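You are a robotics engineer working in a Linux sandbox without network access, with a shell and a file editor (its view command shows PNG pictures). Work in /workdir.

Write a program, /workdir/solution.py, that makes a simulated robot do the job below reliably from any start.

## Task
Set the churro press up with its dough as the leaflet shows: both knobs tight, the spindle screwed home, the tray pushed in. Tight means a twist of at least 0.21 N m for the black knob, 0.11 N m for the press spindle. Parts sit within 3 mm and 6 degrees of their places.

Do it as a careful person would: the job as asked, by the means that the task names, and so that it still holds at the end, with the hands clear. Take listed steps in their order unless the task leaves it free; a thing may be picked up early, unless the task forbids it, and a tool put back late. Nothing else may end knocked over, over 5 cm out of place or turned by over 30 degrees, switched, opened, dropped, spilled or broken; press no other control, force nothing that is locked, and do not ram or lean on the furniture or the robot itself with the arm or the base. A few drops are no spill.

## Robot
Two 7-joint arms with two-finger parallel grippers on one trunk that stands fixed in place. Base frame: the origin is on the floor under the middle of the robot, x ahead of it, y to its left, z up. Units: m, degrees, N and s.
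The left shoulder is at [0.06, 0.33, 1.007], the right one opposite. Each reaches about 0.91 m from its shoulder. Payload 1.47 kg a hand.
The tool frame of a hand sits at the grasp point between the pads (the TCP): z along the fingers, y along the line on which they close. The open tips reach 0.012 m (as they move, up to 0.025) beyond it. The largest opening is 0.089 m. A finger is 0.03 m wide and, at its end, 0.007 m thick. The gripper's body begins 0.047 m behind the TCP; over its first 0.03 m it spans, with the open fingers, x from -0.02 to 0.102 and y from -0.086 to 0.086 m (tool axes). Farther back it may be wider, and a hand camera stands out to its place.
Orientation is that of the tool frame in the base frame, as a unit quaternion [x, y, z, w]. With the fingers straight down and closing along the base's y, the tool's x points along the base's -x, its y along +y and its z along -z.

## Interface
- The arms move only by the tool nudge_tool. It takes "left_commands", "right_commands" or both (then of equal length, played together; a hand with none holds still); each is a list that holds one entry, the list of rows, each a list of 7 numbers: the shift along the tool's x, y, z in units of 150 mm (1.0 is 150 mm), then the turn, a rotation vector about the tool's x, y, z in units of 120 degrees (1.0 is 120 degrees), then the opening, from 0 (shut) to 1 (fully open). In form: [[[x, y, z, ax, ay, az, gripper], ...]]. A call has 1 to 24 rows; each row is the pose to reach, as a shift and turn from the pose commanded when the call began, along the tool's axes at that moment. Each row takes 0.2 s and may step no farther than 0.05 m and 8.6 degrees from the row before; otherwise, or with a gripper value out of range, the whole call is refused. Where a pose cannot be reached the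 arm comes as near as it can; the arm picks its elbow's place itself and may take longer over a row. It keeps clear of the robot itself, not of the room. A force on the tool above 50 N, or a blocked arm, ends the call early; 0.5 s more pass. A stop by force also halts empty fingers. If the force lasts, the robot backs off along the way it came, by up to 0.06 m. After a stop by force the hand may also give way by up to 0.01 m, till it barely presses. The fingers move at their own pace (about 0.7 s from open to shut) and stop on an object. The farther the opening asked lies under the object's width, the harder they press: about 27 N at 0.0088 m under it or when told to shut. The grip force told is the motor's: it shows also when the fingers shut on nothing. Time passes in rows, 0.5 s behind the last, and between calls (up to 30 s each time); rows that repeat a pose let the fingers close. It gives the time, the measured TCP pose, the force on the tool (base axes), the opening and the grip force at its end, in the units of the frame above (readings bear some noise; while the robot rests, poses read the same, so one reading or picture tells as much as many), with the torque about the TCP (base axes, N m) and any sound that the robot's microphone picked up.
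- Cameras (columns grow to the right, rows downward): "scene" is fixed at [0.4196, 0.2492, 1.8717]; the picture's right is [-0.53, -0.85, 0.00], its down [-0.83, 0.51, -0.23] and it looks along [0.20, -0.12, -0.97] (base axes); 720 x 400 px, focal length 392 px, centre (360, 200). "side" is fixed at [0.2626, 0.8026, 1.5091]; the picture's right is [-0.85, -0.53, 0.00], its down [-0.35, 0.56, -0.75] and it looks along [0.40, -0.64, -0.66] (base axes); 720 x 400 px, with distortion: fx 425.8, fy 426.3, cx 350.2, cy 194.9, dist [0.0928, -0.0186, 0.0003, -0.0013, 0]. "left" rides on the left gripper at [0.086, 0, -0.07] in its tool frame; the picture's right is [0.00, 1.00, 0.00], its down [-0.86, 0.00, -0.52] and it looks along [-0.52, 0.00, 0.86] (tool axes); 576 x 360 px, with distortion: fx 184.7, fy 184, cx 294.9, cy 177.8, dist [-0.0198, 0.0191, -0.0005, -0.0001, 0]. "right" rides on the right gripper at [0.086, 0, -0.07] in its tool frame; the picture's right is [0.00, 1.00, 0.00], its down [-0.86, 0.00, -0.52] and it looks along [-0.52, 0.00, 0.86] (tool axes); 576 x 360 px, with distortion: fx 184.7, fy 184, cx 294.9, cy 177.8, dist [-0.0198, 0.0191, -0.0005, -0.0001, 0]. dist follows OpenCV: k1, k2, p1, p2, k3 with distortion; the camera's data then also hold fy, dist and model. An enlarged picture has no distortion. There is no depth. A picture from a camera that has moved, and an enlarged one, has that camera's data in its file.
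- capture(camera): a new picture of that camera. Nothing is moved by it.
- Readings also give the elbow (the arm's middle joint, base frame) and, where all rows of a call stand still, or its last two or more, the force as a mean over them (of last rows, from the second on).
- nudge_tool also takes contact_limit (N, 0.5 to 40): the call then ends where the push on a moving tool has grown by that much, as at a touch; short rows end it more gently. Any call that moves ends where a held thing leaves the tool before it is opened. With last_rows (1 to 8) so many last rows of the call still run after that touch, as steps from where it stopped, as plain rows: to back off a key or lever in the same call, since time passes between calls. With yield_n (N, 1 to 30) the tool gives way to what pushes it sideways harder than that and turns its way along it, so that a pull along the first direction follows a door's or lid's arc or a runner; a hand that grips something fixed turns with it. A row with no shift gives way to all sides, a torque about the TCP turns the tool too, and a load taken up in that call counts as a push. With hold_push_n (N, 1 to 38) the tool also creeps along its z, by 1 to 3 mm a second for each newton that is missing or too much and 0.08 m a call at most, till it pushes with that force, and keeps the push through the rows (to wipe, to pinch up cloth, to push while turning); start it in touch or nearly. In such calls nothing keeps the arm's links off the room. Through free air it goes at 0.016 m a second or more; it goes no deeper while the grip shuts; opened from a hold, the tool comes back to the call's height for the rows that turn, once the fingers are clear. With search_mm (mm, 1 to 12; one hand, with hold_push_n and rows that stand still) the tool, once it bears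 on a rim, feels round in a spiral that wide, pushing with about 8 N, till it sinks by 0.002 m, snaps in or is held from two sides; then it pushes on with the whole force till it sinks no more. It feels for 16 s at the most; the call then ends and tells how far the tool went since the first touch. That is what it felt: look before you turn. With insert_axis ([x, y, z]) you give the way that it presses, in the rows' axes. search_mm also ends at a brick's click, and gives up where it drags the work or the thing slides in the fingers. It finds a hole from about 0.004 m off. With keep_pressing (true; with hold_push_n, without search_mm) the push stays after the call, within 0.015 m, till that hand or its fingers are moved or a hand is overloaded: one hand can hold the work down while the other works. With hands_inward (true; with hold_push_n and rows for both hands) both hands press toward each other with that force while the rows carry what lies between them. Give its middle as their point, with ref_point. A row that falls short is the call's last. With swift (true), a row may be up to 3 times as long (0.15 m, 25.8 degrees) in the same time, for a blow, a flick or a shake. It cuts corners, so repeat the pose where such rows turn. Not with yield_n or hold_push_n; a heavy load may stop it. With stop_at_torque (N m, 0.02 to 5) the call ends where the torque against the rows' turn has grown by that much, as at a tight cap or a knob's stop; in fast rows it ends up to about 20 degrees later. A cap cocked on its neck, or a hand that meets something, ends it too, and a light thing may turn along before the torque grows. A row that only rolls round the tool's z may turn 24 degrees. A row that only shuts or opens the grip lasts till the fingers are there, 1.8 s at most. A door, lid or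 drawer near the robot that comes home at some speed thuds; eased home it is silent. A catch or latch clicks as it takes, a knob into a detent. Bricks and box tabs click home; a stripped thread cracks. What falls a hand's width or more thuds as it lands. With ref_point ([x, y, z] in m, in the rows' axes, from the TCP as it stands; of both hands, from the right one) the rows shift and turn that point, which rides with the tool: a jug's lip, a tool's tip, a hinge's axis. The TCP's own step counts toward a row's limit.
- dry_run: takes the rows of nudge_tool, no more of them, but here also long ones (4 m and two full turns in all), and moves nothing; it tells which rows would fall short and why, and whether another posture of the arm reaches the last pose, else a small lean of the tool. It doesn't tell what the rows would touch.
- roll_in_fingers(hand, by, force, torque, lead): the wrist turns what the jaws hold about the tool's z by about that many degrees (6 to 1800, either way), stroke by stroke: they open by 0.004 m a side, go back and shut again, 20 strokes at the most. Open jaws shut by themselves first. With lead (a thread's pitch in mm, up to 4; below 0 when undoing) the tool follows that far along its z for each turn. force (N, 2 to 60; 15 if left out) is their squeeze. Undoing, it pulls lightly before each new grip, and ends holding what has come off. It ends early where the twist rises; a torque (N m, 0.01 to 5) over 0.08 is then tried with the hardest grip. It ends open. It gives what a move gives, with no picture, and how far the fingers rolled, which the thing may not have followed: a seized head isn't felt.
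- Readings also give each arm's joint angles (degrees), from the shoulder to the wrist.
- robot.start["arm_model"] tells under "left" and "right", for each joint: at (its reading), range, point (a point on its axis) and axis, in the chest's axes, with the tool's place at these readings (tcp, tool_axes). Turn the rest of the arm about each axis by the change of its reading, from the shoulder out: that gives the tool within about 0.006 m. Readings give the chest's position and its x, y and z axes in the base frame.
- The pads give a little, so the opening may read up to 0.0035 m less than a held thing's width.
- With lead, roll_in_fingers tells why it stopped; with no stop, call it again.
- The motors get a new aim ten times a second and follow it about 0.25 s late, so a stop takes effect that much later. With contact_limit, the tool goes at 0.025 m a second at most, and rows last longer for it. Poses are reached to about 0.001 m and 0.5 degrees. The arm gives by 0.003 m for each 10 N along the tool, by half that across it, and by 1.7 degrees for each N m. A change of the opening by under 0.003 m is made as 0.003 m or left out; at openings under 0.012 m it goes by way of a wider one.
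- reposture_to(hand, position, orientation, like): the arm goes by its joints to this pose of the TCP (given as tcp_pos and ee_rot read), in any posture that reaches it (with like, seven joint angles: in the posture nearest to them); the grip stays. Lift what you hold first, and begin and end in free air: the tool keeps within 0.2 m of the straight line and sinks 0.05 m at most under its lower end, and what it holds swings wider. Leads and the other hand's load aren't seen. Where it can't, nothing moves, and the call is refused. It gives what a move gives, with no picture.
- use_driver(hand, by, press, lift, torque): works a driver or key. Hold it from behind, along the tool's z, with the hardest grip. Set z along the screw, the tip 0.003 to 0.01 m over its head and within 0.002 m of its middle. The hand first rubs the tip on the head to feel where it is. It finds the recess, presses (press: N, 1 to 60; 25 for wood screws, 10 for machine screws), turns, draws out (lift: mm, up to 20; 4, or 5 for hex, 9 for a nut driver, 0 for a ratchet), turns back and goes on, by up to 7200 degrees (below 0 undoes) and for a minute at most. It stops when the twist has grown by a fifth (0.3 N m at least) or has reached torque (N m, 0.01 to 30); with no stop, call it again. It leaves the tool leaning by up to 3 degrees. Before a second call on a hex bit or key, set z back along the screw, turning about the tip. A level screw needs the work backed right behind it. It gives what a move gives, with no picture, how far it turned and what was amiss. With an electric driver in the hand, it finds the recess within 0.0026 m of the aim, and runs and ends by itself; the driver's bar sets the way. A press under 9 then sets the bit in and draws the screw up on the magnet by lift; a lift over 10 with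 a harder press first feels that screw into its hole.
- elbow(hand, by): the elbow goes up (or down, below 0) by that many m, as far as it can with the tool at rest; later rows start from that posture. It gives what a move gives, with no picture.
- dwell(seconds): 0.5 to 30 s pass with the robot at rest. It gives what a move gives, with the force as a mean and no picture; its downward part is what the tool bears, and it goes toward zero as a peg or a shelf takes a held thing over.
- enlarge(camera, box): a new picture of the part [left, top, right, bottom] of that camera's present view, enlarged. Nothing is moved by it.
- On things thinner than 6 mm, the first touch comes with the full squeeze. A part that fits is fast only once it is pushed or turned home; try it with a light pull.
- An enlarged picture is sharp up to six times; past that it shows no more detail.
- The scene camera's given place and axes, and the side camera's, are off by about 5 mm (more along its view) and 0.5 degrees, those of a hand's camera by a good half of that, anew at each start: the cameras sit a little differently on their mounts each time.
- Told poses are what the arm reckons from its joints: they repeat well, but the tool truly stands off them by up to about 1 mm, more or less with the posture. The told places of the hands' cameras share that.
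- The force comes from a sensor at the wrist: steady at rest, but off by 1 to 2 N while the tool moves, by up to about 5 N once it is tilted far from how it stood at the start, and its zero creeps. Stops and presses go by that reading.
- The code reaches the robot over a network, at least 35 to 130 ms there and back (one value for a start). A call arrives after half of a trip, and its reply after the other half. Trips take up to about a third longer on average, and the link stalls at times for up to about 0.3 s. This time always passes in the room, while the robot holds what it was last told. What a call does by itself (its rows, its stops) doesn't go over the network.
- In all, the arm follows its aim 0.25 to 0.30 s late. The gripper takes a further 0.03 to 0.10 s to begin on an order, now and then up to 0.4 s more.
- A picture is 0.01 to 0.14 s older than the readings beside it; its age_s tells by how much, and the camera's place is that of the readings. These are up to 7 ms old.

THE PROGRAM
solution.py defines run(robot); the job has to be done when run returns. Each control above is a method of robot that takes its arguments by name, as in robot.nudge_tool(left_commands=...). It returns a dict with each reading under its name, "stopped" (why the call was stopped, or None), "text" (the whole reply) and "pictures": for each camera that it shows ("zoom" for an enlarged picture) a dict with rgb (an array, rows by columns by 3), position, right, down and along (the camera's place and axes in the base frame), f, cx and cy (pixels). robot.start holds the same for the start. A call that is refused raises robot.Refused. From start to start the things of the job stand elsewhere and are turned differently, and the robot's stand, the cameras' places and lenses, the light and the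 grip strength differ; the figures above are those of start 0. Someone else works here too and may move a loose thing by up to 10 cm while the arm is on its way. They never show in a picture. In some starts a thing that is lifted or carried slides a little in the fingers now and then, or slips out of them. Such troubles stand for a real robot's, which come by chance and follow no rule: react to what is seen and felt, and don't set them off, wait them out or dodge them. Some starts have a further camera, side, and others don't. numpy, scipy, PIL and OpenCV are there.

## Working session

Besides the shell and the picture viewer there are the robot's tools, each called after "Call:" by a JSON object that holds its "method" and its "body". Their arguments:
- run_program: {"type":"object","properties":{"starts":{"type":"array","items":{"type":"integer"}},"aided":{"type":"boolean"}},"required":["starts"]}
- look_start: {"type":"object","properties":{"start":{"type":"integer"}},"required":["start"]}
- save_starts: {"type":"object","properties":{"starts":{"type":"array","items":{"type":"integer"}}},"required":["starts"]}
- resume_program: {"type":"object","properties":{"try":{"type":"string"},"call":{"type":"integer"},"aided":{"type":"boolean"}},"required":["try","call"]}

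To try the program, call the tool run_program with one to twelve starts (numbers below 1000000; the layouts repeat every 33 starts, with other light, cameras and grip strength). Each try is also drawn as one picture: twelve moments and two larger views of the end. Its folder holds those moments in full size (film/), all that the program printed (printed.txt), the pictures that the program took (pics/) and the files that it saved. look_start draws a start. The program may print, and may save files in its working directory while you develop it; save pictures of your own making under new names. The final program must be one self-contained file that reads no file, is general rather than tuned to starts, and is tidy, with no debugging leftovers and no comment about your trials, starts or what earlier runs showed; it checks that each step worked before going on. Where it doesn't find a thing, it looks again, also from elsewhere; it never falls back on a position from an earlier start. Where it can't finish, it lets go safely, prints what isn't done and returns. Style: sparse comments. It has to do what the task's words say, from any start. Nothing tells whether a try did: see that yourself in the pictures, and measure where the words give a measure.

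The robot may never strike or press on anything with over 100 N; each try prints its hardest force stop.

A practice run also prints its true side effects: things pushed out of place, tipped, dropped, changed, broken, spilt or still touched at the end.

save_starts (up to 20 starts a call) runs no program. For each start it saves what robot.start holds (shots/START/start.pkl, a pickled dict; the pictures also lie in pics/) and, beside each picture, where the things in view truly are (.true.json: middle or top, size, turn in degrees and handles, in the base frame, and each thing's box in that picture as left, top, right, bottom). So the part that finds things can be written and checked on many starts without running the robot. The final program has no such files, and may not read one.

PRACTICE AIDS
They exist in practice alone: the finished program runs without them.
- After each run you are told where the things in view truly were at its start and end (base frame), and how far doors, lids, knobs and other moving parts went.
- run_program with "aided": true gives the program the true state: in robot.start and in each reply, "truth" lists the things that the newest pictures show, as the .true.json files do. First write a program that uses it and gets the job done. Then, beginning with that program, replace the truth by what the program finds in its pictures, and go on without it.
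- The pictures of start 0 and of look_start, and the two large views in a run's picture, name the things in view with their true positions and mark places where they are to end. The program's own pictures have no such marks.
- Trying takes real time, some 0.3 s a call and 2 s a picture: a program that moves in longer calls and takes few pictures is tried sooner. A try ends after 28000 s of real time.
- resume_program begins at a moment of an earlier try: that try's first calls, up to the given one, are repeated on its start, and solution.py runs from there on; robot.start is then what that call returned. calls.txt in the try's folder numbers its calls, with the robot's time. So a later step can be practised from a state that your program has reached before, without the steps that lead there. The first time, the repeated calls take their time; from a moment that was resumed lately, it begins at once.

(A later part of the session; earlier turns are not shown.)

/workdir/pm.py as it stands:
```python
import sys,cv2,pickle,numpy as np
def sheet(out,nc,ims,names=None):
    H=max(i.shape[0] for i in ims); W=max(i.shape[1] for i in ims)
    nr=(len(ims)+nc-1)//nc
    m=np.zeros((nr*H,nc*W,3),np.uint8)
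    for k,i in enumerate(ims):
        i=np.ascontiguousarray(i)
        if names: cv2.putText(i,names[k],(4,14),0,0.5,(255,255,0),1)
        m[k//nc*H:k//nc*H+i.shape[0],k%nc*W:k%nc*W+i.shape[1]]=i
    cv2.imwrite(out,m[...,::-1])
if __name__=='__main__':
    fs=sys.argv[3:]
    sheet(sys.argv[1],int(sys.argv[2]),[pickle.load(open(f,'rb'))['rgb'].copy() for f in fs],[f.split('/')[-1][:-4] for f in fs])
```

Call:
{"method": "run_program", "body": {"starts": [0,1,2,3,4,5,7,8], "aided": true}}

```text
start 0: the program ran to its end; ended at 511 s after 271 calls; force stops 0; side effects: none; picture: runs/029_start0/film.png
truly, at the start (base frame, m): press stand middle [0.705, 0.122, 0.84], turned -89.0 degrees; star die middle [0.681, 0.407, 0.771], turned -95.0 degrees; barrel seal middle [0.686, 0.546, 0.742], turned -106.0 degrees; press barrel middle [0.558, 0.255, 0.79], turned -105.0 degrees; chilled dough middle [0.648, -0.345, 0.773], turned -51.0 degrees; press piston middle [0.549, 0.428, 0.755], turned -65.0 degrees; press yoke middle [0.819, -0.208, 0.753], turned -113.0 degrees; catch tray middle [0.659, -0.055, 0.75], turned -79.0 degrees; black knob middle [0.576, -0.218, 0.751], turned -83.0 degrees; black knob middle [0.644, -0.191, 0.751], turned -83.0 degrees; press spindle middle [0.673, 0.307, 0.796], turned -95.0 degrees; dough dish middle [0.648, -0.345, 0.743], turned -51.0 degrees
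truly, at the end (base frame, m): press stand middle [0.705, 0.122, 0.84], turned -89.0 degrees; star die middle [0.681, 0.407, 0.771], turned -95.0 degrees; barrel seal middle [0.686, 0.546, 0.742], turned -106.0 degrees; press barrel middle [0.532, 0.269, 0.79], turned 11.0 degrees; chilled dough middle [0.533, -0.329, 0.769], turned 123.0 degrees; press piston middle [0.549, 0.428, 0.755], turned -65.0 degrees; press yoke middle [0.819, -0.208, 0.753], turned -113.0 degrees; catch tray middle [0.659, -0.055, 0.75], turned -79.0 degrees; black knob middle [0.576, -0.218, 0.751], turned -83.0 degrees; black knob middle [0.539, -0.389, 0.753], turned -103.0 degrees; press spindle middle [0.673, 0.308, 0.796], turned -98.0 degrees; parts block middle [0.677, 0.357, 0.755], turned -95.0 degrees; leaflet middle [0.983, 0.381, 0.873], turned -88.0 degrees; dough dish middle [0.647, -0.345, 0.743], turned -51.0 degrees

start 1: the program ran to its end; ended at 607 s after 370 calls; force stops 0; side effects: none; picture: runs/029_start1/film.png
truly, at the start (base frame, m): press stand middle [0.655, 0.079, 0.84], turned -89.0 degrees; star die middle [0.739, 0.473, 0.771], turned -82.0 degrees; barrel seal middle [0.591, 0.555, 0.742], turned -57.0 degrees; press barrel middle [0.71, 0.228, 0.79], turned -110.0 degrees; chilled dough middle [0.643, -0.315, 0.773], turned -123.0 degrees; press piston middle [0.569, 0.423, 0.755], turned -67.0 degrees; press yoke middle [0.792, -0.14, 0.753], turned -86.0 degrees; catch tray middle [0.64, -0.089, 0.75], turned -86.0 degrees; black knob middle [0.689, -0.214, 0.751], turned -117.0 degrees; black knob middle [0.538, -0.2, 0.751], turned -85.0 degrees; press spindle middle [0.753, 0.374, 0.796], turned -82.0 degrees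; dough dish middle [0.643, -0.315, 0.743], turned -123.0 degrees
truly, at the end (base frame, m): press stand middle [0.655, 0.079, 0.84], turned -89.0 degrees; star die middle [0.739, 0.473, 0.771], turned -82.0 degrees; barrel seal middle [0.591, 0.555, 0.742], turned -57.0 degrees; press barrel middle [0.954, 0.191, 0.765], turned -170.0 degrees; chilled dough middle [0.533, -0.369, 0.769], turned -149.0 degrees; press piston middle [0.569, 0.423, 0.755], turned -67.0 degrees; press yoke middle [0.792, -0.14, 0.753], turned -86.0 degrees; catch tray middle [0.64, -0.089, 0.75], turned -86.0 degrees; black knob middle [0.603, -0.208, 0.751], turned -118.0 degrees; black knob middle [0.538, -0.2, 0.751], turned -85.0 degrees; press spindle middle [0.753, 0.374, 0.796], turned -82.0 degrees; parts block middle [0.746, 0.424, 0.755], turned -82.0 degrees; leaflet middle [1.054, 0.282, 0.873], turned -80.0 degrees; dough dish middle [0.643, -0.316, 0.743], turned -123.0 degrees
Starting this step over: the left hand did not get there (None).
Starting this step over: the left hand did not get there (None).
Starting this step over: the left hand did not get there (None).
Starting this step over: the left hand did not get there (None).
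Starting this step over: the left hand did not get there (None).
Starting this step over: the left hand did not get there (None).
Starting this step over: the left hand did not get there (None).

start 2: the program ran to its end; ended at 603 s after 338 calls; force stops 0; side effects: none; picture: runs/029_start2/film.png
truly, at the start (base frame, m): press stand middle [0.656, 0.078, 0.84], turned -84.0 degrees; star die middle [0.834, 0.429, 0.771], turned -104.0 degrees; barrel seal middle [0.689, 0.536, 0.742], turned -58.0 degrees; press barrel middle [0.62, 0.275, 0.79], turned -69.0 degrees; chilled dough middle [0.607, -0.294, 0.773], turned -99.0 degrees; press piston middle [0.7, 0.412, 0.755], turned -92.0 degrees; press yoke middle [0.74, -0.238, 0.753], turned -81.0 degrees; catch tray middle [0.619, -0.089, 0.75], turned -93.0 degrees; black knob middle [0.576, -0.195, 0.751], turned -62.0 degrees; black knob middle [0.659, -0.176, 0.751], turned -98.0 degrees; press spindle middle [0.809, 0.332, 0.796], turned -104.0 degrees
truly, at the end (base frame, m): press stand middle [0.656, 0.078, 0.84], turned -84.0 degrees; star die middle [0.834, 0.429, 0.771], turned -104.0 degrees; barrel seal middle [0.689, 0.536, 0.742], turned -58.0 degrees; press barrel middle [0.584, 0.251, 0.79], turned -144.0 degrees; chilled dough middle [0.533, -0.191, 0.769], turned 67.0 degrees; press piston middle [0.7, 0.412, 0.755], turned -92.0 degrees; press yoke middle [0.74, -0.238, 0.753], turned -81.0 degrees; catch tray middle [0.619, -0.084, 0.75], turned -91.0 degrees; black knob middle [0.665, -0.148, 0.755], turned 42.0 degrees; black knob middle [0.688, -0.184, 0.751], turned -106.0 degrees; press spindle middle [0.809, 0.332, 0.796], turned -129.0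 degrees; parts block middle [0.821, 0.381, 0.755], turned -104.0 degrees; leaflet middle [0.996, 0.288, 0.873], turned -91.0 degrees; dough dish middle [0.606, -0.294, 0.743], turned -99.0 degrees
Starting this step over: the left hand did not get there (None).
Starting this step over: the left hand did not get there (None).
Starting this step over: the barrel is not where it was.
Starting this step over: the left hand did not get there (None).

start 3: the program ran to its end; ended at 558 s after 305 calls; force stops 0; side effects: churro die was dropped, not set down; churro barrel was dropped, not set down; churro dough was dropped, not set down; picture: runs/029_start3/film.png
truly, at the start (base frame, m): press stand middle [0.663, 0.096, 0.84], turned -94.0 degrees; star die middle [0.744, 0.372, 0.771], turned -72.0 degrees; barrel seal middle [0.571, 0.476, 0.742], turned -78.0 degrees; press barrel middle [0.575, 0.327, 0.79], turned -112.0 degrees; chilled dough middle [0.584, -0.279, 0.773], turned -56.0 degrees; press piston middle [0.647, 0.429, 0.755], turned -113.0 degrees; press yoke middle [0.739, -0.223, 0.753], turned -118.0 degrees; catch tray middle [0.702, -0.08, 0.75], turned -85.0 degrees; black knob middle [0.55, -0.125, 0.751], turned -82.0 degrees; black knob middle [0.63, -0.176, 0.751], turned -94.0 degrees; press spindle middle [0.775, 0.277, 0.796], turned -72.0 degrees; dough dish middle [0.584, -0.279, 0.743], turned -56.0 degrees
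truly, at the end (base frame, m): 
Starting this step over: the dough is not where it was.

start 4: the program ran to its end; ended at 726 s after 350 calls; force stops 0; side effects: none; picture: runs/029_start4/film.png
truly, at the start (base frame, m): press stand middle [0.686, 0.117, 0.84], turned -117.0 degrees; star die middle [0.759, 0.487, 0.771], turned -102.0 degrees; barrel seal middle [0.546, 0.417, 0.742], turned -93.0 degrees; press barrel middle [0.622, 0.287, 0.79], turned -77.0 degrees; chilled dough middle [0.677, -0.293, 0.773], turned -114.0 degrees; press piston middle [0.646, 0.412, 0.755], turned -71.0 degrees; press yoke middle [0.794, -0.205, 0.753], turned -75.0 degrees; catch tray middle [0.64, -0.083, 0.75], turned -98.0 degrees; black knob middle [0.583, -0.199, 0.751], turned -72.0 degrees; black knob middle [0.695, -0.179, 0.751], turned -97.0 degrees; press spindle middle [0.737, 0.39, 0.796], turned -102.0 degrees; dough dish middle [0.677, -0.293, 0.743], turned -114.0 degrees
truly, at the end (base frame, m): press stand middle [0.686, 0.117, 0.84], turned -117.0 degrees; star die middle [0.53, 0.258, 0.757], turned 146.0 degrees; barrel seal middle [0.546, 0.417, 0.742], turned -93.0 degrees; press barrel middle [0.622, 0.287, 0.79], turned -77.0 degrees; chilled dough middle [0.532, -0.231, 0.769], turned 168.0 degrees; press piston middle [0.646, 0.412, 0.755], turned -71.0 degrees; press yoke middle [0.794, -0.205, 0.753], turned -75.0 degrees; catch tray middle [0.64, -0.082, 0.75], turned -99.0 degrees; black knob middle [0.551, -0.371, 0.751], turned 60.0 degrees; black knob middle [0.695, -0.179, 0.751], turned -97.0 degrees; press spindle middle [0.736, 0.389, 0.796], turned -101.0 degrees; dough dish middle [0.677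, -0.293, 0.743], turned -114.0 degrees; parts block middle [0.746, 0.438, 0.755], turned -101.0 degrees

start 5: the program ran to its end; ended at 504 s after 290 calls; force stops 0; side effects: none; picture: runs/029_start5/film.png
truly, at the start (base frame, m): press stand middle [0.64, 0.111, 0.84], turned -65.0 degrees; star die middle [0.687, 0.482, 0.771], turned -56.0 degrees; barrel seal middle [0.568, 0.49, 0.742], turned -95.0 degrees; press barrel middle [0.563, 0.316, 0.79], turned -102.0 degrees; chilled dough middle [0.691, -0.327, 0.773], turned -111.0 degrees; press piston middle [0.543, 0.399, 0.755], turned -90.0 degrees; press yoke middle [0.797, -0.142, 0.753], turned -95.0 degrees; catch tray middle [0.643, -0.094, 0.75], turned -79.0 degrees; black knob middle [0.574, -0.203, 0.751], turned -68.0 degrees; black knob middle [0.644, -0.196, 0.751], turned -94.0 degrees; press spindle middle [0.742, 0.399, 0.796], turned -56.0 degrees; dough dish middle [0.691, -0.327, 0.743], turned -111.0 degrees
truly, at the end (base frame, m): press stand middle [0.64, 0.111, 0.84], turned -65.0 degrees; star die middle [0.689, 0.483, 0.771], turned -68.0 degrees; barrel seal middle [0.568, 0.49, 0.742], turned -95.0 degrees; press barrel middle [0.611, 0.31, 0.79], turned 3.0 degrees; chilled dough middle [0.597, -0.251, 0.769], turned 46.0 degrees; press piston middle [0.543, 0.399, 0.755], turned -90.0 degrees; press yoke middle [0.797, -0.142, 0.753], turned -95.0 degrees; catch tray middle [0.643, -0.094, 0.75], turned -79.0 degrees; black knob middle [0.574, -0.203, 0.751], turned -68.0 degrees; black knob middle [0.531, -0.351, 0.751], turned 164.0 degrees; press spindle middle [0.744, 0.4, 0.796], turned -56.0 degrees; parts block middle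 [0.716, 0.441, 0.755], turned -56.0 degrees; leaflet middle [1.01, 0.345, 0.873], turned -97.0 degrees; dough dish middle [0.692, -0.328, 0.743], turned -111.0 degrees
Starting this step over: the knob is not where it was.
Starting this step over: the dough is not where it was.

start 7: the program ran to its end; ended at 472 s after 265 calls; force stops 0; side effects: churro knob2 on the floor; picture: runs/029_start7/film.png
truly, at the start (base frame, m): press stand middle [0.707, 0.13, 0.84], turned -98.0 degrees; star die middle [0.679, 0.464, 0.771], turned -77.0 degrees; barrel seal middle [0.68, 0.563, 0.742], turned -90.0 degrees; press barrel middle [0.563, 0.29, 0.79], turned -78.0 degrees; chilled dough middle [0.622, -0.292, 0.773], turned -88.0 degrees; press piston middle [0.584, 0.414, 0.755], turned -93.0 degrees; press yoke middle [0.745, -0.266, 0.753], turned -58.0 degrees; catch tray middle [0.683, -0.057, 0.75], turned -94.0 degrees; black knob middle [0.56, -0.15, 0.751], turned -129.0 degrees; black knob middle [0.564, -0.211, 0.751], turned -91.0 degrees; press spindle middle [0.702, 0.367, 0.796], turned -77.0 degrees; dough dish middle [0.622, -0.292, 0.743], turned -88.0 degrees; parts block middle [0.69, 0.415, 0.755], turned -77.0 degrees
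truly, at the end (base frame, m): press stand middle [0.707, 0.13, 0.84], turned -98.0 degrees; star die middle [0.686, 0.462, 0.771], turned -67.0 degrees; barrel seal middle [0.68, 0.563, 0.742], turned -90.0 degrees; press barrel middle [0.533, 0.33, 0.79], turned -79.0 degrees; chilled dough middle [0.699, -0.348, 0.769], turned -161.0 degrees; press piston middle [0.55, 0.447, 0.755], turned -100.0 degrees; press yoke middle [0.745, -0.266, 0.753], turned -58.0 degrees; catch tray middle [0.683, -0.057, 0.75], turned -94.0 degrees; black knob middle [0.56, -0.15, 0.751], turned -129.0 degrees; black knob middle [0.453, -0.561, 0.011], turned -125.0 degrees; press spindle middle [0.712, 0.367, 0.796], turned -77.0 degrees; parts block middle [0.698, 0.415, 0.755], turned -75.0 degrees; dough dish middle [0.623, -0.292, 0.743], turned -88.0 degrees; leaflet middle [1.041, 0.299, 0.873], turned -96.0 degrees
Starting this step over: the knob is not where it was.
Starting this step over: the knob is not where it was.

start 8: the program ran to its end; ended at 1309 s after 705 calls; force stops 0; side effects: churro barrel on the floor; churro spindle was dropped, not set down; churro barrel was dropped, not set down; churro dough was dropped, not set down; picture: runs/029_start8/film.png
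truly, at the start (base frame, m): press stand middle [0.68, 0.145, 0.84], turned -86.0 degrees; star die middle [0.71, 0.479, 0.771], turned -80.0 degrees; barrel seal middle [0.621, 0.495, 0.742], turned -89.0 degrees; press barrel middle [0.602, 0.317, 0.79], turned -102.0 degrees; chilled dough middle [0.602, -0.303, 0.773], turned -99.0 degrees; press piston middle [0.615, 0.398, 0.755], turned -95.0 degrees; press yoke middle [0.717, -0.233, 0.753], turned -74.0 degrees; catch tray middle [0.63, -0.051, 0.75], turned -81.0 degrees; black knob middle [0.547, -0.203, 0.751], turned -79.0 degrees; black knob middle [0.612, -0.139, 0.751], turned -106.0 degrees; press spindle middle [0.728, 0.381, 0.796], turned -80.0 degrees; dough dish middle [0.602, -0.303, 0.743], turned -99.0 degrees
truly, at the end (base frame, m): press stand middle [0.68, 0.145, 0.84], turned -86.0 degrees; star die middle [0.71, 0.479, 0.771], turned -80.0 degrees; barrel seal middle [0.621, 0.495, 0.742], turned -89.0 degrees; press barrel middle [-0.453, 0.29, 0.026], turned -90.0 degrees; chilled dough middle [0.71, -0.37, 0.769], turned 77.0 degrees; press piston middle [0.615, 0.398, 0.755], turned -95.0 degrees; press yoke middle [0.717, -0.233, 0.753], turned -74.0 degrees; catch tray middle [0.63, -0.051, 0.75], turned -81.0 degrees; black knob middle [0.547, -0.203, 0.751], turned -79.0 degrees; black knob middle [0.616, -0.038, 0.757], turned -123.0 degrees; press spindle middle [0.731, 0.38, 0.796], turned -72.0 degrees; parts block middle [0.719, 0.43, 0.755], turned -80.0 degrees; leaflet middle [1.03, 0.396, 0.873], turned -73.0 degrees; dough dish middle [0.602, -0.303, 0.743], turned -99.0 degrees
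Starting this step over: the left hand did not get there (None).
Starting this step over: the left hand did not get there (None).
Starting this step over: the fingers met something on the way to the barrel.
Starting this step over: the left hand did not get there (None).
Starting this step over: the knob is not where it was.
Starting this step over: the knob is not where it was.
Starting this step over: the knob is not where it was.
```

```bash
cd /workdir; for d in runs/029_start*; do echo "== $d"; grep -E "DROP|RESULT|RETRY|ERR|LEAD|TURN" $d/log.txt | grep -v " TB " | sed -e 's/ pick .*in hand/ inhand/' -e 's/  */ /g' | cut -c1-170 | head -34; done
```

```text
== runs/029_start0
[29] DROP barrel 179 t 49.3
[39] LEAD 1.32 0.88 [537.49 106.53 766.25] h-6.1 t90.1
[41] TURN [537.49 106.53 766.25] h-6.1 t90.1 -> [529.92 270.08 740.04] h90.0 t0.1 inhand [-0. -0. 14.47] 0.051000000000000004
[64] LEAD 1.65 0.41 [589.91 -55.17 768.82] h-79.3 t90.2
[70] LEAD 1.33 0.17 [550.1 422.71 753.13] h-0.0 t3.4
[76] LEAD 1.33 0.95 [530.32 269.01 740.59] h-0.0 t0.0
[87] RESULT barrel t 156.8 [(180, [0.775, 0.875])]
[119] DROP knob 83 t 206.1
[129] LEAD 1.62 0.78 [ 694.39 -150.36 763.63] h-102.4 t177.7
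[131] TURN [ 694.39 -150.36 763.63] h-102.4 t177.7 -> [ 537.27 -382.52 760.93] h72.5 t110.2 inhand [-2. 0. 20.75] 0.028399999999999998
[154] LEAD 1.34 0.52 [ 541.67 -398.79 750.5 ] h-127.5 t78.8
[160] LEAD 1.08 0.27 [ 702.94 -547.59 748.57] h2.4 t79.6
[168] LEAD 1.03 0.58 [ 820.38 -209.23 742.5 ] h6.0 t9.0
[170] ERR 1 <run_path>.Failed: the knob lies where the fingers cannot take it
[183] DROP dough 179 t 347.1
[193] LEAD 1.22 0.88 [ 658.66 -304.02 768.48] h-26.9 t98.6
[195] TURN [ 658.66 -304.02 768.48] h-26.9 t98.6 -> [ 530.71 -329.92 798.4 ] h90.3 t178.6 inhand [ 0. 0. 15.89] 0.04
[218] LEAD 1.43 0.71 [ 530.94 -329.5 740.11] h-0.0 t0.2
[229] RESULT dough t 425.2 [(180, [0.774, 0.833])]
[247] DROP spindle 107 t 452.8
[257] LEAD 1.41 0.77 [666.02 306.84 744.26] h14.6 t4.2
[268] RESULT spindle t 505.1 [(0, [0.779, 0.883])]
== runs/029_start1
[29] DROP barrel 131 t 48.4
[39] LEAD 1.01 0.2 [703.51 131.89 766.35] h4.6 t87.3
[47] LEAD 1.3 0.18 [572.59 424.81 756.12] h-0.0 t1.7
[55] LEAD 1.58 0.31 [795.53 496.09 779.35] h-170.8 t90.0
[60] RETRY the left hand did not get there (None)
[68] LEAD 1.07 0.35 [708.08 136.44 773.22] h0.4 t89.7
[76] LEAD 1.3 0.11 [573.27 416.96 751.57] h0.0 t1.5
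[84] LEAD 1.58 0.32 [795.47 495.54 780. ] h-170.8 t90.1
[89] RETRY the left hand did not get there (None)
[97] LEAD 1.05 0.23 [704.73 132.35 765.94] h4.1 t85.8
[105] LEAD 1.27 0.13 [573.76 419.27 744.92] h-0.0 t0.9
[113] LEAD 1.6 0.32 [795.63 495.11 778.9 ] h-170.8 t90.1
[118] RETRY the left hand did not get there (None)
[126] LEAD 1.06 0.18 [704.1 132.53 764.79] h5.0 t88.2
[134] LEAD 1.29 0.13 [571.21 417.84 752.29] h-0.0 t1.5
[142] LEAD 1.56 0.31 [795.9 494.78 778.92] h9.1 t89.9
[147] RETRY the left hand did not get there (None)
[155] LEAD 1.08 0.18 [703.62 132.87 764.37] h5.2 t86.7
[163] LEAD 1.3 0.2 [572.85 423.68 755.79] h-0.0 t2.3
[171] LEAD 1.62 0.23 [793.09 506.63 780.83] h-170.7 t90.7
[176] RETRY the left hand did not get there (None)
[184] LEAD 1.22 0.26 [508.55 96.12 782.24] h-179.2 t93.1
[190] LEAD 1.05 0.34 [707.98 134.65 773.78] h0.4 t89.7
[198] LEAD 1.3 0.14 [574.39 425.84 740.4 ] h0.0 t3.6
[206] LEAD 1.48 0.32 [795.52 494.61 779.43] h-170.7 t90.4
[211] RETRY the left hand did not get there (None)
[219] LEAD 1.05 0.18 [704.11 131.7 762.55] h5.3 t87.0
[227] LEAD 1.3 0.14 [573.18 426.07 743.45] h0.0 t4.4
[235] LEAD 1.59 0.31 [795.01 499.02 779.67] h-170.8 t90.1
[240] RETRY the left hand did not get there (None)
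[240] ERR 0 <run_path>.Failed: seven attempts went wrong
[260] ERR 1 <run_path>.Retry: the knob is not where it was
[275] DROP dough 107 t 450.3
[285] LEAD 1.29 0.78 [ 640.97 -282.06 770.68] h-15.7 t101.2
== runs/029_start2
[29] DROP barrel 83 t 48.9
[39] LEAD 1.53 0.16 [454.63 513.41 745.08] h-0.0 t1.6
[44] RETRY the left hand did not get there (None)
[52] LEAD 1.53 0.26 [457.83 550.4 758.52] h-1.3 t85.6
[57] RETRY the left hand did not get there (None)
[65] LEAD 1.51 0.14 [463.16 508.19 739.36] h0.0 t2.6
[71] LEAD 1.23 0.84 [628. 321.58 766.71] h-10.4 t90.4
[73] TURN [628. 321.58 766.71] h-10.4 t90.4 -> [549.64 309.88 740.18] h90.0 t0.4 inhand [-0. -0. 14.47] 0.051000000000000004
[96] LEAD 1.47 0.25 [678.49 409.95 766.7 ] h-80.5 t90.2
[102] LEAD 1.31 0.77 [552.81 311.22 740.52] h0.0 t0.1
[106] RETRY the barrel is not where it was
[115] LEAD 1.46 0.24 [678.52 409.87 762.38] h99.3 t88.5
[121] LEAD 1.0 0.25 [445.37 564.01 774.74] h0.0 t89.7
[126] RETRY the left hand did not get there (None)
[134] LEAD 1.44 0.22 [682.34 411.43 764.27] h-90.7 t90.1
[140] LEAD 1.02 0.26 [447.46 565.71 771.34] h-179.9 t90.0
[148] LEAD 1.23 0.2 [709.4 410.7 739.76] h0.1 t4.7
[156] LEAD 1.64 0.78 [584.78 252.41 740.67] h0.0 t0.1
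[167] RESULT barrel t 314.4 [(0, [0.775, 0.875])]
[201] DROP knob 155 t 368.5
[211] LEAD 1.47 0.62 [ 688.09 -183.89 740.5 ] h42.8 t4.6
[223] RESULT knob t 403.6 [(90, [0.734, 0.776]), (1, [0.775, 0.798])]
[241] DROP dough 179 t 430.1
[251] LEAD 1.33 0.67 [ 631.91 -311.83 770.36] h-125.4 t100.5
[253] TURN [ 631.91 -311.83 770.36] h-125.4 t100.5 -> [ 529.72 -190.12 798.16] h89.5 t179.5 inhand [-0. -0. 15.89] 0.04
[276] LEAD 1.38 0.67 [ 531.87 -189.73 738.71] h-0.0 t0.2
[287] RESULT dough t 502.6 [(180, [0.775, 0.833])]
[311] DROP spindle 179 t 542.0
[321] LEAD 1.43 0.76 [805.12 333.9 743.03] h28.7 t3.7
[332] RESULT spindle t 596.7 [(1, [0.779, 0.883])]
== runs/029_start3
[27] DROP barrel 179 t 44.6
[37] LEAD 1.3 0.36 [707.29 409.42 750.75] h0.0 t1.3
[43] LEAD 1.17 0.68 [609.16 284.88 763.9 ] h44.3 t89.7
[45] TURN [609.16 284.88 765.5 ] h44.3 t89.7 -> [550.28 329.88 840.14] h90.0 t179.7 inhand [ 0. -0. 14.47] 0.051000000000000004
[68] LEAD 1.38 0.67 [550.9 327.91 739.82] h0.0 t0.1
[79] RESULT barrel t 141.3 [(180, [0.774, 0.875])]
[108] DROP knob 83 t 185.8
[118] LEAD 1.42 0.13 [ 442.48 -106.34 775.07] h31.4 t3.0
[124] LEAD 1.22 0.64 [ 690.06 -216.4 766.59] h-103.2 t159.8
[126] TURN [ 690.06 -216.4 766.59] h-103.2 t159.8 -> [ 537.26 -382.7 760.99] h-0.2 t110.5 inhand [-2. -0. 18.75] 0.028399999999999998
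[149] LEAD 1.39 0.84 [ 541.3 -395.83 745.58] h-155.6 t56.6
[151] TURN [ 541.3 -395.83 747.51] h-155.6 t56.6 -> [ 529.57 -370.12 740.25] h89.4 t1.6 inhand [-4. -0. 14.75] 0.028399999999999998
[174] LEAD 1.9 0.81 [ 533.12 -368.36 739.38] h29.7 t5.0
[185] RESULT knob t 362.2 []
[203] DROP dough 131 t 390.3
[213] LEAD 1.21 0.9 [ 600.79 -248.56 768.91] h-41.1 t99.3
[215] TURN [ 600.79 -248.56 768.91] h-41.1 t99.3 -> [ 690.35 -350.12 798.2 ] h89.8 t179.3 inhand [ 0. 0. 15.89] 0.04
[238] LEAD 1.52 0.85 [ 692.13 -348.08 739.91] h0.0 t0.2
[242] RETRY the dough is not where it was
[251] LEAD 1.41 0.89 [ 758.93 -362.12 740.05] h-0.0 t0.1
[262] RESULT dough t 487.9 []
[280] DROP die 131 t 517.4
[290] LEAD 1.43 0.73 [743.57 369.17 753.72] h0.0 t0.9
[301] RESULT die t 552.2 []
== runs/029_start4
[16] ERR 0 <run_path>.Retry: the left hand did not get there (None)
[44] DROP knob 83 t 69.5
[54] LEAD 1.64 0.81 [ 578.8 -153.93 762.48] h-145.9 t178.8
[56] TURN [ 578.8 -153.93 762.48] h-145.9 t178.8 -> [ 540.38 -340.48 760.52] h14.1 t108.8 inhand [ 0. -0. 22.75] 0.028399999999999998
[79] LEAD 1.59 0.84 [ 546.55 -355.83 747.27] h-138.0 t55.8
[81] TURN [ 546.55 -355.83 747.44] h-138.0 t55.8 -> [ 549.78 -370.1 740.13] h90.6 t0.8 inhand [-4. -0. 14.75] 0.028399999999999998
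[104] LEAD 1.87 0.8 [ 552.27 -372.85 739.31] h29.8 t7.1
[115] RESULT knob t 230.1 [(0, [0.775, 0.798]), (0, [0.74, 0.763])]
[133] DROP dough 83 t 256.5
[143] LEAD 1.38 0.9 [ 696.1 -273.98 769.43] h-35.8 t100.2
[145] TURN [ 696.1 -273.98 769.43] h-35.8 t100.2 -> [ 529.92 -230.1 798.05] h90.4 t179.8 inhand [ 0. -0. 15.89] 0.04
[168] LEAD 1.52 0.89 [ 531.39 -230.73 740.01] h-0.0 t0.2
[179] RESULT dough t 333.1 [(180, [0.775, 0.833])]
[197] DROP die 107 t 360.8
[207] LEAD 1.65 0.74 [829.54 531.84 773.36] h-180.0 t174.2
[209] TURN [829.54 531.84 775.98] h-180.0 t174.2 -> [530. 173.38 774.5 ] h86.7 t116.7 inhand [ 0. -0. 13.61] 0.056
[232] LEAD 1.66 0.65 [530.97 226.1 775.7 ] h179.9 t174.3
[234] TURN [530.97 226.1 775.96] h179.9 t174.3 -> [530. 213.39 774.53] h104.5 t116.8 inhand [ 0. 0. 13.61] 0.056
[257] LEAD 1.67 0.7 [530.52 263.5 774.62] h-179.9 t174.8
[259] TURN [530.52 263.5 775.82] h-179.9 t174.8 -> [530. 213.45 774.68] h76.1 t117.3 inhand [ 0. 0. 13.61] 0.056
[282] LEAD 1.63 0.76 [537. 262.32 774.91] h-179.9 t174.5
[284] TURN [537. 262.32 775.89] h-179.9 t174.5 -> [530. 213.42 774.61] h84.4 t117.0 inhand [ 0. 0. 13.61] 0.056
[307] LEAD 1.66 0.78 [533.8 251.74 774.63] h179.9 t174.2
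[309] TURN [533.8 251.74 776.01] h179.9 t174.2 -> [530. 213.37 774.47] h97.4 t116.7 inhand [ 0. 0. 13.61] 0.056
[332] LEAD 1.62 0.72 [536.82 263.13 774.78] h179.9 t174.2
[334] TURN [536.82 263.13 776.01] h179.9 t174.2 -> [530. 213.37 774.48] h101.2 t116.7 inhand [ 0. 0. 13.61] 0.056
[349] ERR 5 <run_path>.Failed: the die does not stay upright
== runs/029_start5
[27] DROP barrel 179 t 42.7
[37] LEAD 1.46 0.36 [522.72 481.75 751.03] h-0.0 t87.9
[43] LEAD 1.41 0.73 [717.38 332.74 764.21] h30.3 t89.3
[45] TURN [717.38 332.74 765.5 ] h30.3 t89.3 -> [610.65 309.98 840.32] h90.0 t179.3 inhand [-0. -0. 14.47] 0.051000000000000004
[68] LEAD 1.42 0.75 [610.11 311.07 740.68] h0.0 t0.2
[79] RESULT barrel t 138.9 [(180, [0.774, 0.875])]
[110] DROP knob 179 t 186.8
[120] LEAD 1.19 0.65 [ 800.48 -143.65 741.51] h8.9 t6.1
[124] RETRY the knob is not where it was
[134] LEAD 1.56 0.86 [ 850.23 -199.31 748.76] h-57.4 t61.4
[136] TURN [ 850.23 -199.31 748.76] h-57.4 t61.4 -> [ 529.72 -349.95 740.17] h-104.1 t1.1 inhand [-4. -0. 14.75] 0.028399999999999998
[159] LEAD 1.84 0.76 [ 530.98 -352. 739.28] h13.7 t0.7
[170] RESULT knob t 313.6 [(0, [0.74, 0.763]), (1, [0.774, 0.798])]
[188] DROP dough 83 t 339.7
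[198] LEAD 1.41 0.93 [ 714.61 -364.63 768.13] h-135.1 t99.0
[200] TURN [ 714.61 -364.63 768.36] h-135.1 t99.0 -> [ 530.51 -270.02 798.29] h89.7 t179.0 inhand [ 0. 0. 15.89] 0.04
[223] LEAD 1.56 0.87 [ 530.99 -271.08 739.53] h0.0 t0.0
[227] RETRY the dough is not where it was
[236] LEAD 1.42 0.88 [ 596.22 -250.85 740.26] h0.0 t0.3
[247] RESULT dough t 437.6 [(180, [0.774, 0.832])]
[265] DROP die 155 t 464.7
[275] LEAD 1.59 0.84 [687.62 484.61 754.59] h0.0 t0.3
[286] RESULT die t 497.9 [(0, [0.789, 0.823])]
== runs/029_start7
[29] DROP barrel 83 t 47.1
[39] LEAD 1.21 0.79 [530.24 362.74 766.68] h135.9 t89.4
[41] TURN [530.24 362.74 766.68] h135.9 t89.4 -> [530.56 329.88 840.28] h90.0 t179.4 inhand [-0. 0. 14.47] 0.051000000000000004
[64] LEAD 1.23 0.24 [525.74 406.72 739.53] h-0.0 t1.2
[70] LEAD 1.08 0.89 [532.39 330.88 741.76] h0.0 t0.1
[81] RESULT barrel t 141.1 [(180, [0.775, 0.875])]
[114] DROP knob 179 t 195.0
[124] LEAD 1.11 0.39 [ 488. -330.76 756.76] h84.9 t57.4
[130] LEAD 1.07 0.63 [ 747.25 -267.05 741.72] h1.9 t5.7
[134] RETRY the knob is not where it was
[144] LEAD 1.24 0.67 [ 746.89 -266.02 741.19] h0.4 t6.0
[148] RETRY the knob is not where it was
[158] LEAD 1.25 0.49 [ 746.31 -266.47 740.51] h3.9 t3.5
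[164] LEAD 1.22 0.23 [ 614.66 -549.12 748.93] h-11.6 t77.8
[170] LEAD 0.99 0.25 [ 725.03 -548.5 753.04] h28.5 t85.3
[180] LEAD 1.41 0.17 [442.24 -61.19 769.6 ] h33.8 t0.4
[186] LEAD 0.99 0.63 [609.5 -26.85 755.28] h-19.7 t91.8
[188] ERR 1 <run_path>.Failed: the knob lies where the fingers cannot take it
[201] DROP dough 131 t 377.5
[211] LEAD 1.37 0.8 [ 697.72 -348.8 739.94] h0.0 t1.2
[223] RESULT dough t 405.6 [(180, [0.775, 0.833])]
[241] DROP die 179 t 433.7
[251] LEAD 1.54 0.88 [684.75 462.4 755.07] h-0.0 t1.0
[262] RESULT die t 466.3 [(0, [0.789, 0.823])]
== runs/029_start8
[27] DROP barrel 179 t 49.6
[37] LEAD 1.58 0.62 [695.42 298.2 762.67] h80.5 t87.7
[39] TURN [695.42 298.2 765.48] h80.5 t87.7 -> [529.87 289.88 840.06] h-60.0 t179.9 inhand [ 6.18 0. 41.73] 0.051000000000000004
[62] LEAD 1.25 0.3 [619.38 393.82 750.8 ] h0.0 t4.4
[70] LEAD 1.31 0.33 [629.97 467.56 785.64] h-168.9 t92.7
[76] LEAD 1.02 0.36 [600.6 96.97 789.39] h-4.1 t91.6
[84] LEAD 1.26 0.32 [642.46 472.48 770.22] h8.3 t86.0
[92] LEAD 1.16 0.27 [461.78 353.54 770.17] h-0.4 t88.7
[98] LEAD 1.13 0.14 [478.54 18.59 771.64] h-0.0 t2.1
[104] LEAD 1.06 0.25 [451.62 130.67 772.89] h-179.9 t91.3
[112] LEAD 1.39 0.29 [460.43 699.45 765.1 ] h180.0 t90.7
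[120] LEAD 1.11 0.34 [947.34 396.37 771.57] h-0.0 t1.9
[126] LEAD 1.06 0.27 [924.49 494.31 746.08] h0.0 t3.3
[132] LEAD 1.03 0.4 [704.14 450.2 779.51] h9.8 t88.4
[138] LEAD 0.99 0.36 [884.11 541.15 761.24] h109.0 t85.5
[145] RETRY the left hand did not get there (None)
[153] LEAD 1.29 0.4 [636.63 470.22 778.67] h-169.9 t90.5
[161] LEAD 1.52 0.23 [455.72 649.99 762.19] h179.9 t90.7
[167] LEAD 1.41 0.4 [630.36 469.15 784.38] h-170.0 t90.1
[177] LEAD 1.14 0.29 [461.97 352.31 768.86] h-0.4 t88.4
[183] LEAD 1.1 0.14 [475.31 19.52 770.43] h0.0 t2.0
[191] LEAD 1.04 0.23 [626.12 286.61 772.79] h0.2 t6.2
[197] LEAD 0.97 0.31 [622.65 392.08 739.34] h-0.0 t2.1
[205] LEAD 1.13 0.33 [921.31 494.17 753.94] h0.0 t1.1
[211] LEAD 1.13 0.43 [949. 405.15 764.76] h15.7 t88.6
[217] LEAD 1.07 0.5 [707.22 427.47 759.78] h10.0 t89.2
[223] LEAD 1.03 0.37 [881.86 540.66 760.9 ] h106.3 t81.4
[230] RETRY the left hand did not get there (None)
[238] LEAD 1.39 0.33 [582.47 9.02 763.82] h-84.0 t91.1
[244] LEAD 1.27 0.33 [631.71 470.36 783.51] h-168.4 t94.0
[252] LEAD 1.38 0.4 [636.39 470.11 776.24] h9.8 t89.6
[262] LEAD 1.17 0.27 [462.04 354.59 768.84] h-0.7 t89.8
[268] LEAD 1.1 0.14 [475.2 21.82 770.75] h-0.0 t3.2
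[274] LEAD 1.01 0.18 [453.12 110.94 770.63] h-0.8 t87.9
```

```bash
cd /workdir && sed -n 1,30p runs/029_start4/log.txt | grep -v TRUTH | cut -c1-220 | tail -14; echo; grep -B5 "RETRY the left hand did not" runs/029_start1/log.txt | grep -v TRUTH | head -8 | cut -c1-220;  grep -B6 "RETRY the left hand did not" runs/029_start2/log.txt | grep -v TRUTH | head -8 | cut -c1-220; grep -A12 "ERR 1" runs/029_start1/log.txt | cut -c1-160 | head -14
```

```text
[6] nudge_tool l [ 673.   116.8 1005.5] F [-0.1  0.2  0. ] M [0.0, 0.0, -0.01] gap 88.8 0.0 q [  8  14  12 106  -6  30   4]   
[8] nudge_tool l [ 699.9  122.2 1008.8] F [-0.1  0.1  0.4] M [0.03, 0.0, 0.0] gap 88.8 0.1 q [ -2  27  20  82  10  54 -50]   
[10] nudge_tool l [609.6 139.2 979.2] F [-0.3  0.1  0.2] M [0.04, 0.01, 0.01] gap 88.8 0.0 q [-30   9  61 133  56 -17 -54]   
[12] nudge_tool l [645.3  82.9 997.7] F [ 0.  -0.2 -0.1] M [0.05, -0.02, 0.02] gap 88.8 0.0 q [  24   51   33   49  116  -74 -103]   
[13] FIT f001_stand calibrate fit match 0.85 [708.49 106.86 737.5 ] h-26.6 t0.4 d [-0.1   0.13 -2.5 ]
[13] FIT f002_stand calibrate fit match 0.89 [709.4  106.72 737.93] h-26.7 t0.3 d [ 0.81 -0.   -2.07]
[13] FIT f003_stand calibrate fit match 0.93 [709.14 106.7  737.45] h-26.5 t0.2 d [ 0.55 -0.02 -2.55]
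[13] FIT f004_stand calibrate fit match 0.88 [707.38 106.41 736.99] h-26.6 t0.5 d [-1.21 -0.31 -3.01]
[13] FIT f005_stand calibrate fit match 0.85 [709.01 105.13 739.74] h-26.7 t0.1 d [ 0.14  0.03 -0.05]
[13] FIT f006_stand calibrate fit match 0.89 [708.79 104.85 740.06] h-26.7 t0.1 d [-0.08 -0.25  0.27]
[13] FIT f007_stand calibrate fit match 0.92 [708.85 105.31 739.89] h-26.7 t0.1 d [-0.01  0.2   0.1 ]
[13] FIT f008_stand calibrate fit match 0.88 [708.54 105.29 739.39] h-26.7 t0.2 d [-0.33  0.19 -0.4 ]
[13] FIT f009_stand calibrate fit match 0.85 [709.   105.14 739.74] h-26.7 t0.1 d [ 0.14  0.02 -0.06]
[13] FIT f010_stand calibrate fit match 0.89 [708.79 104.86 740.06] h-26.8 t0.1 d [-0.08 -0.26  0.27]

[59] nudge_tool l [ 221.1  322.1 1010. ] F [ 0.2  0.3 -0.3] M [-0.03, -0.06, -0.05] gap 60.3 0.1 q [ -32 -116   -1  173   21   95  -35]   
[60] nudge_tool l [ 221.1  322.1 1010. ] F [ 0.1  0.5 -0.2] M [-0.04, -0.06, -0.06] gap 60.3 0.0 q [ -32 -116   -1  173   21   95  -35]   
[60] RETRY the left hand did not get there (None)
--
[88] nudge_tool l [ 220.4  322.8 1011.5] F [ 0.3  0.4 -0.5] M [-0.03, -0.06, -0.06] gap 60.3 0.0 q [ -33 -116   -2  173   21   95  -35]   
[89] nudge_tool l [ 219.5  322.  1011.3] F [ 0.2  0.4 -0.6] M [-0.04, -0.07, -0.07] gap 60.3 0.2 q [ -36 -116   -1  173   23   96  -37]   
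[89] RETRY the left hand did not get there (None)
--
[42] nudge_tool l [ 219.1  351.  1009.5] F [ 0.   0.3 -0.3] M [-0.02, -0.03, -0.02] gap 60.5 0.0 q [ -46 -116   -2  173   23   96  -39]   
[43] nudge_tool l [ 219.1  351.1 1009.5] F [ 0.   0.2 -0.3] M [-0.02, -0.03, -0.01] gap 60.5 0.1 q [ -46 -116   -2  173   23   96  -39]   
[44] nudge_tool l [ 219.1  351.1 1009.6] F [ 0.   0.3 -0.4] M [-0.02, -0.04, -0.01] gap 60.5 0.1 q [ -46 -116   -2  173   23   96  -39]   
[44] RETRY the left hand did not get there (None)
--
[55] nudge_tool l [ 218.9  350.  1010.2] F [0.1 0.3 0. ] M [-0.03, 0.01, -0.02] gap 60.5 0.1 q [ -46 -116   -2  173   23   96  -38]   
[56] nudge_tool l [ 218.9  350.1 1010.1] F [0.1 0.4 0. ] M [-0.04, 0.0, -0.03] gap 60.5 0.0 q [ -46 -116   -2  173   23   96  -38]   
[57] nudge_tool l [ 218.9  350.1 1010.1] F [ 0.1  0.4 -0.2] M [-0.04, -0.01, -0.02] gap 60.5 0.0 q [ -46 -116   -2  173   23   96  -38]   
[260] ERR 1 <run_path>.Retry: the knob is not where it was
[260] Traceback (most recent call last):
  TB   File "solution.py", line 1452, in run
  TB     held,_=job.take(hand,thing,seat)
  TB            ~~~~~~~~^^^^^^^^^^^^^^^^^
  TB   File "solution.py", line 1442, in g
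  TB     return method(s, hand, thing, *a, **k)
  TB   File "solution.py", line 1109, in take
  TB     pose = self.sight_loose(hand, shape, pose, 0.012)
  TB   File "solution.py", line 1140, in sight_loose
  TB     raise Retry(f"the {shape.name} is not where it was")
  TB <run_path>.Retry: the knob is not where it was
  TB 
```

```bash
cd /workdir && ls runs/029_start0 | head -30; ls runs/029_start0/pics | wc -l; ls runs/029_start0/pics | head -8; sed -n 145,172p runs/029_start0/calls.txt | cut -c1-200; cat dev.py
```

```text
calls.txt
f001_stand.jpg
f001_stand.pkl
f002_stand.jpg
f002_stand.pkl
f003_stand.jpg
f003_stand.pkl
f004_stand.jpg
f004_stand.pkl
f005_stand.jpg
f005_stand.pkl
f006_stand.jpg
f006_stand.pkl
f007_stand.jpg
f007_stand.pkl
f008_stand.jpg
f008_stand.pkl
f009_stand.jpg
f009_stand.pkl
f010_stand.jpg
f010_stand.pkl
f011_stand.jpg
f011_stand.pkl
f012_stand.jpg
f012_stand.pkl
f013_barrel.jpg
f013_barrel.pkl
f014_barrel.jpg
f014_barrel.pkl
f015_barrel.jpg
180
000_left.json
000_left.png
000_right.json
000_right.png
000_scene.json
000_scene.png
000_side.json
000_side.png
145 266.3 s nudge_tool
146 268.5 s nudge_tool
147 271.7 s reposture_to
148 271.9 s enlarge
149 280.3 s reposture_to
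150 280.4 s enlarge
151 282.4 s reposture_to
152 282.5 s enlarge
153 284.5 s reposture_to
154 284.6 s enlarge
155 294.6 s reposture_to
156 294.7 s enlarge
157 297.0 s reposture_to
158 297.1 s enlarge
159 298.7 s reposture_to
160 298.8 s enlarge
161 306.9 s reposture_to
162 307.0 s enlarge
163 314.3 s reposture_to
164 314.4 s enlarge
165 316.0 s reposture_to
166 316.1 s enlarge
167 318.4 s reposture_to
168 318.6 s enlarge
169 326.9 s reposture_to
170 327.1 s enlarge
171 331.1 s reposture_to
172 331.2 s enlarge
import pickle,sys,glob,os
for f in ('a_geom','b_shapes','b_view','c_arm'): exec(open(f'/workdir/src/{f}.py').read())
from pm import sheet
np.set_printoptions(precision=2,suppress=True,linewidth=160)
def draw(v,items,k=1):
    im=cv2.resize(v.picture['rgb'],None,fx=k,fy=k,interpolation=cv2.INTER_CUBIC)
    im=(255*(im/255.)**0.7).astype(np.uint8)
    for i,(sh,po) in enumerate(items):
        P,n=v.outline(sh,po,[x for j,x in enumerate(items) if j!=i])
        for u in v.project(po.p+P@po.R.T): cv2.circle(im,tuple(int(a) for a in np.round(((u+.5)*k-.5)*16)),12,(255,0,255),-1,cv2.LINE_AA,4)
    return im
def mk(d,mount=ORIGIN):
    return View(d['picture'],mount,Pose(*d['tool']) if d.get('tool') is not None else None,d.get('gap'))
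STARTS=[0,2,4,6,9,11,12,14,16,19,21,22]
def load(s): return pickle.load(open(f'/workdir/runs/008_start{s}/views.pkl','rb'))
SHAPES={s.name:s for s in(STAND,BLOCK,DIE,SEAL,BARREL,DISH,DOUGH,PISTON,YOKE,KNOB,SPINDLE,TRAY)}
def rec(run,name):
    f=glob.glob(f'/workdir/runs/{run}/{name}*.pkl')[0]; d=pickle.load(open(f,'rb'))
    v=View(d['picture'],ORIGIN,d['tool'] and Pose(*d['tool']),d['gap']); v.eye=Pose(*d['eye'])
    v.pose,v.was,v.args,v.others=Pose(*d['pose']),Pose(*d['fit']),d['args'],[(SHAPES[a],Pose(*b)) for a,b in d['others']]
    v.shape=[s for n,s in SHAPES.items() if n.split()[-1]==f[:-4].split('_')[-1]][0]
    return v
def fp(P): return f'{P.p / MM} h{P.heading:.1f} t{P.tilt:.1f}'
import json
def pic(run,n,mount=ORIGIN,gap=0.0887):
    f=glob.glob(f'/workdir/runs/{run}*/pics/{n}*.png')[0]; d=json.load(open(f[:-4]+'.json')); d['rgb']=cv2.imread(f)[...,::-1].copy()
    v=View(d,mount); v.tool=View(d).eye@LENS.inverse(); v.gap=gap; return v
def cp(run,name): return pickle.load(open(glob.glob(f'/workdir/runs/{run}*/cp_{name}.pkl')[0],'rb'))
def drop(s,k):
    d=pickle.load(open(f'/workdir/runs/028_start{s}/drop{k}.pkl','rb')); V=[]
    for w in d['views']:
        v=View(w['picture'],ORIGIN,Pose(*w['tool']),w['gap']); v.eye=Pose(*w['eye']); V.append(v)
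    d['V']=V; d['shape']=SHAPES[d['name']]; d['others']=[(SHAPES[a],Pose(*b)) for a,b in d['scenery']]; d['id']=f'{s}.{k}'
    return d
def drops(names=None,full=True):
    for f in sorted(glob.glob('/workdir/runs/028_start*/drop*.pkl')):
        s,k=f.split('start')[1].split('/')[0],f[-5]
        if names and dict(zip('012345678','piston seal die barrel spindle knob dough knob yoke'.split()))[k] not in names: continue
        d=drop(s,k)
        if (len(d['V'])==5 and d['mine'][0]['centre'][2]>0.7) or not full: yield d
gam=lambda v:(255*(v.picture['rgb']/255.)**0.8).astype(np.uint8)
```

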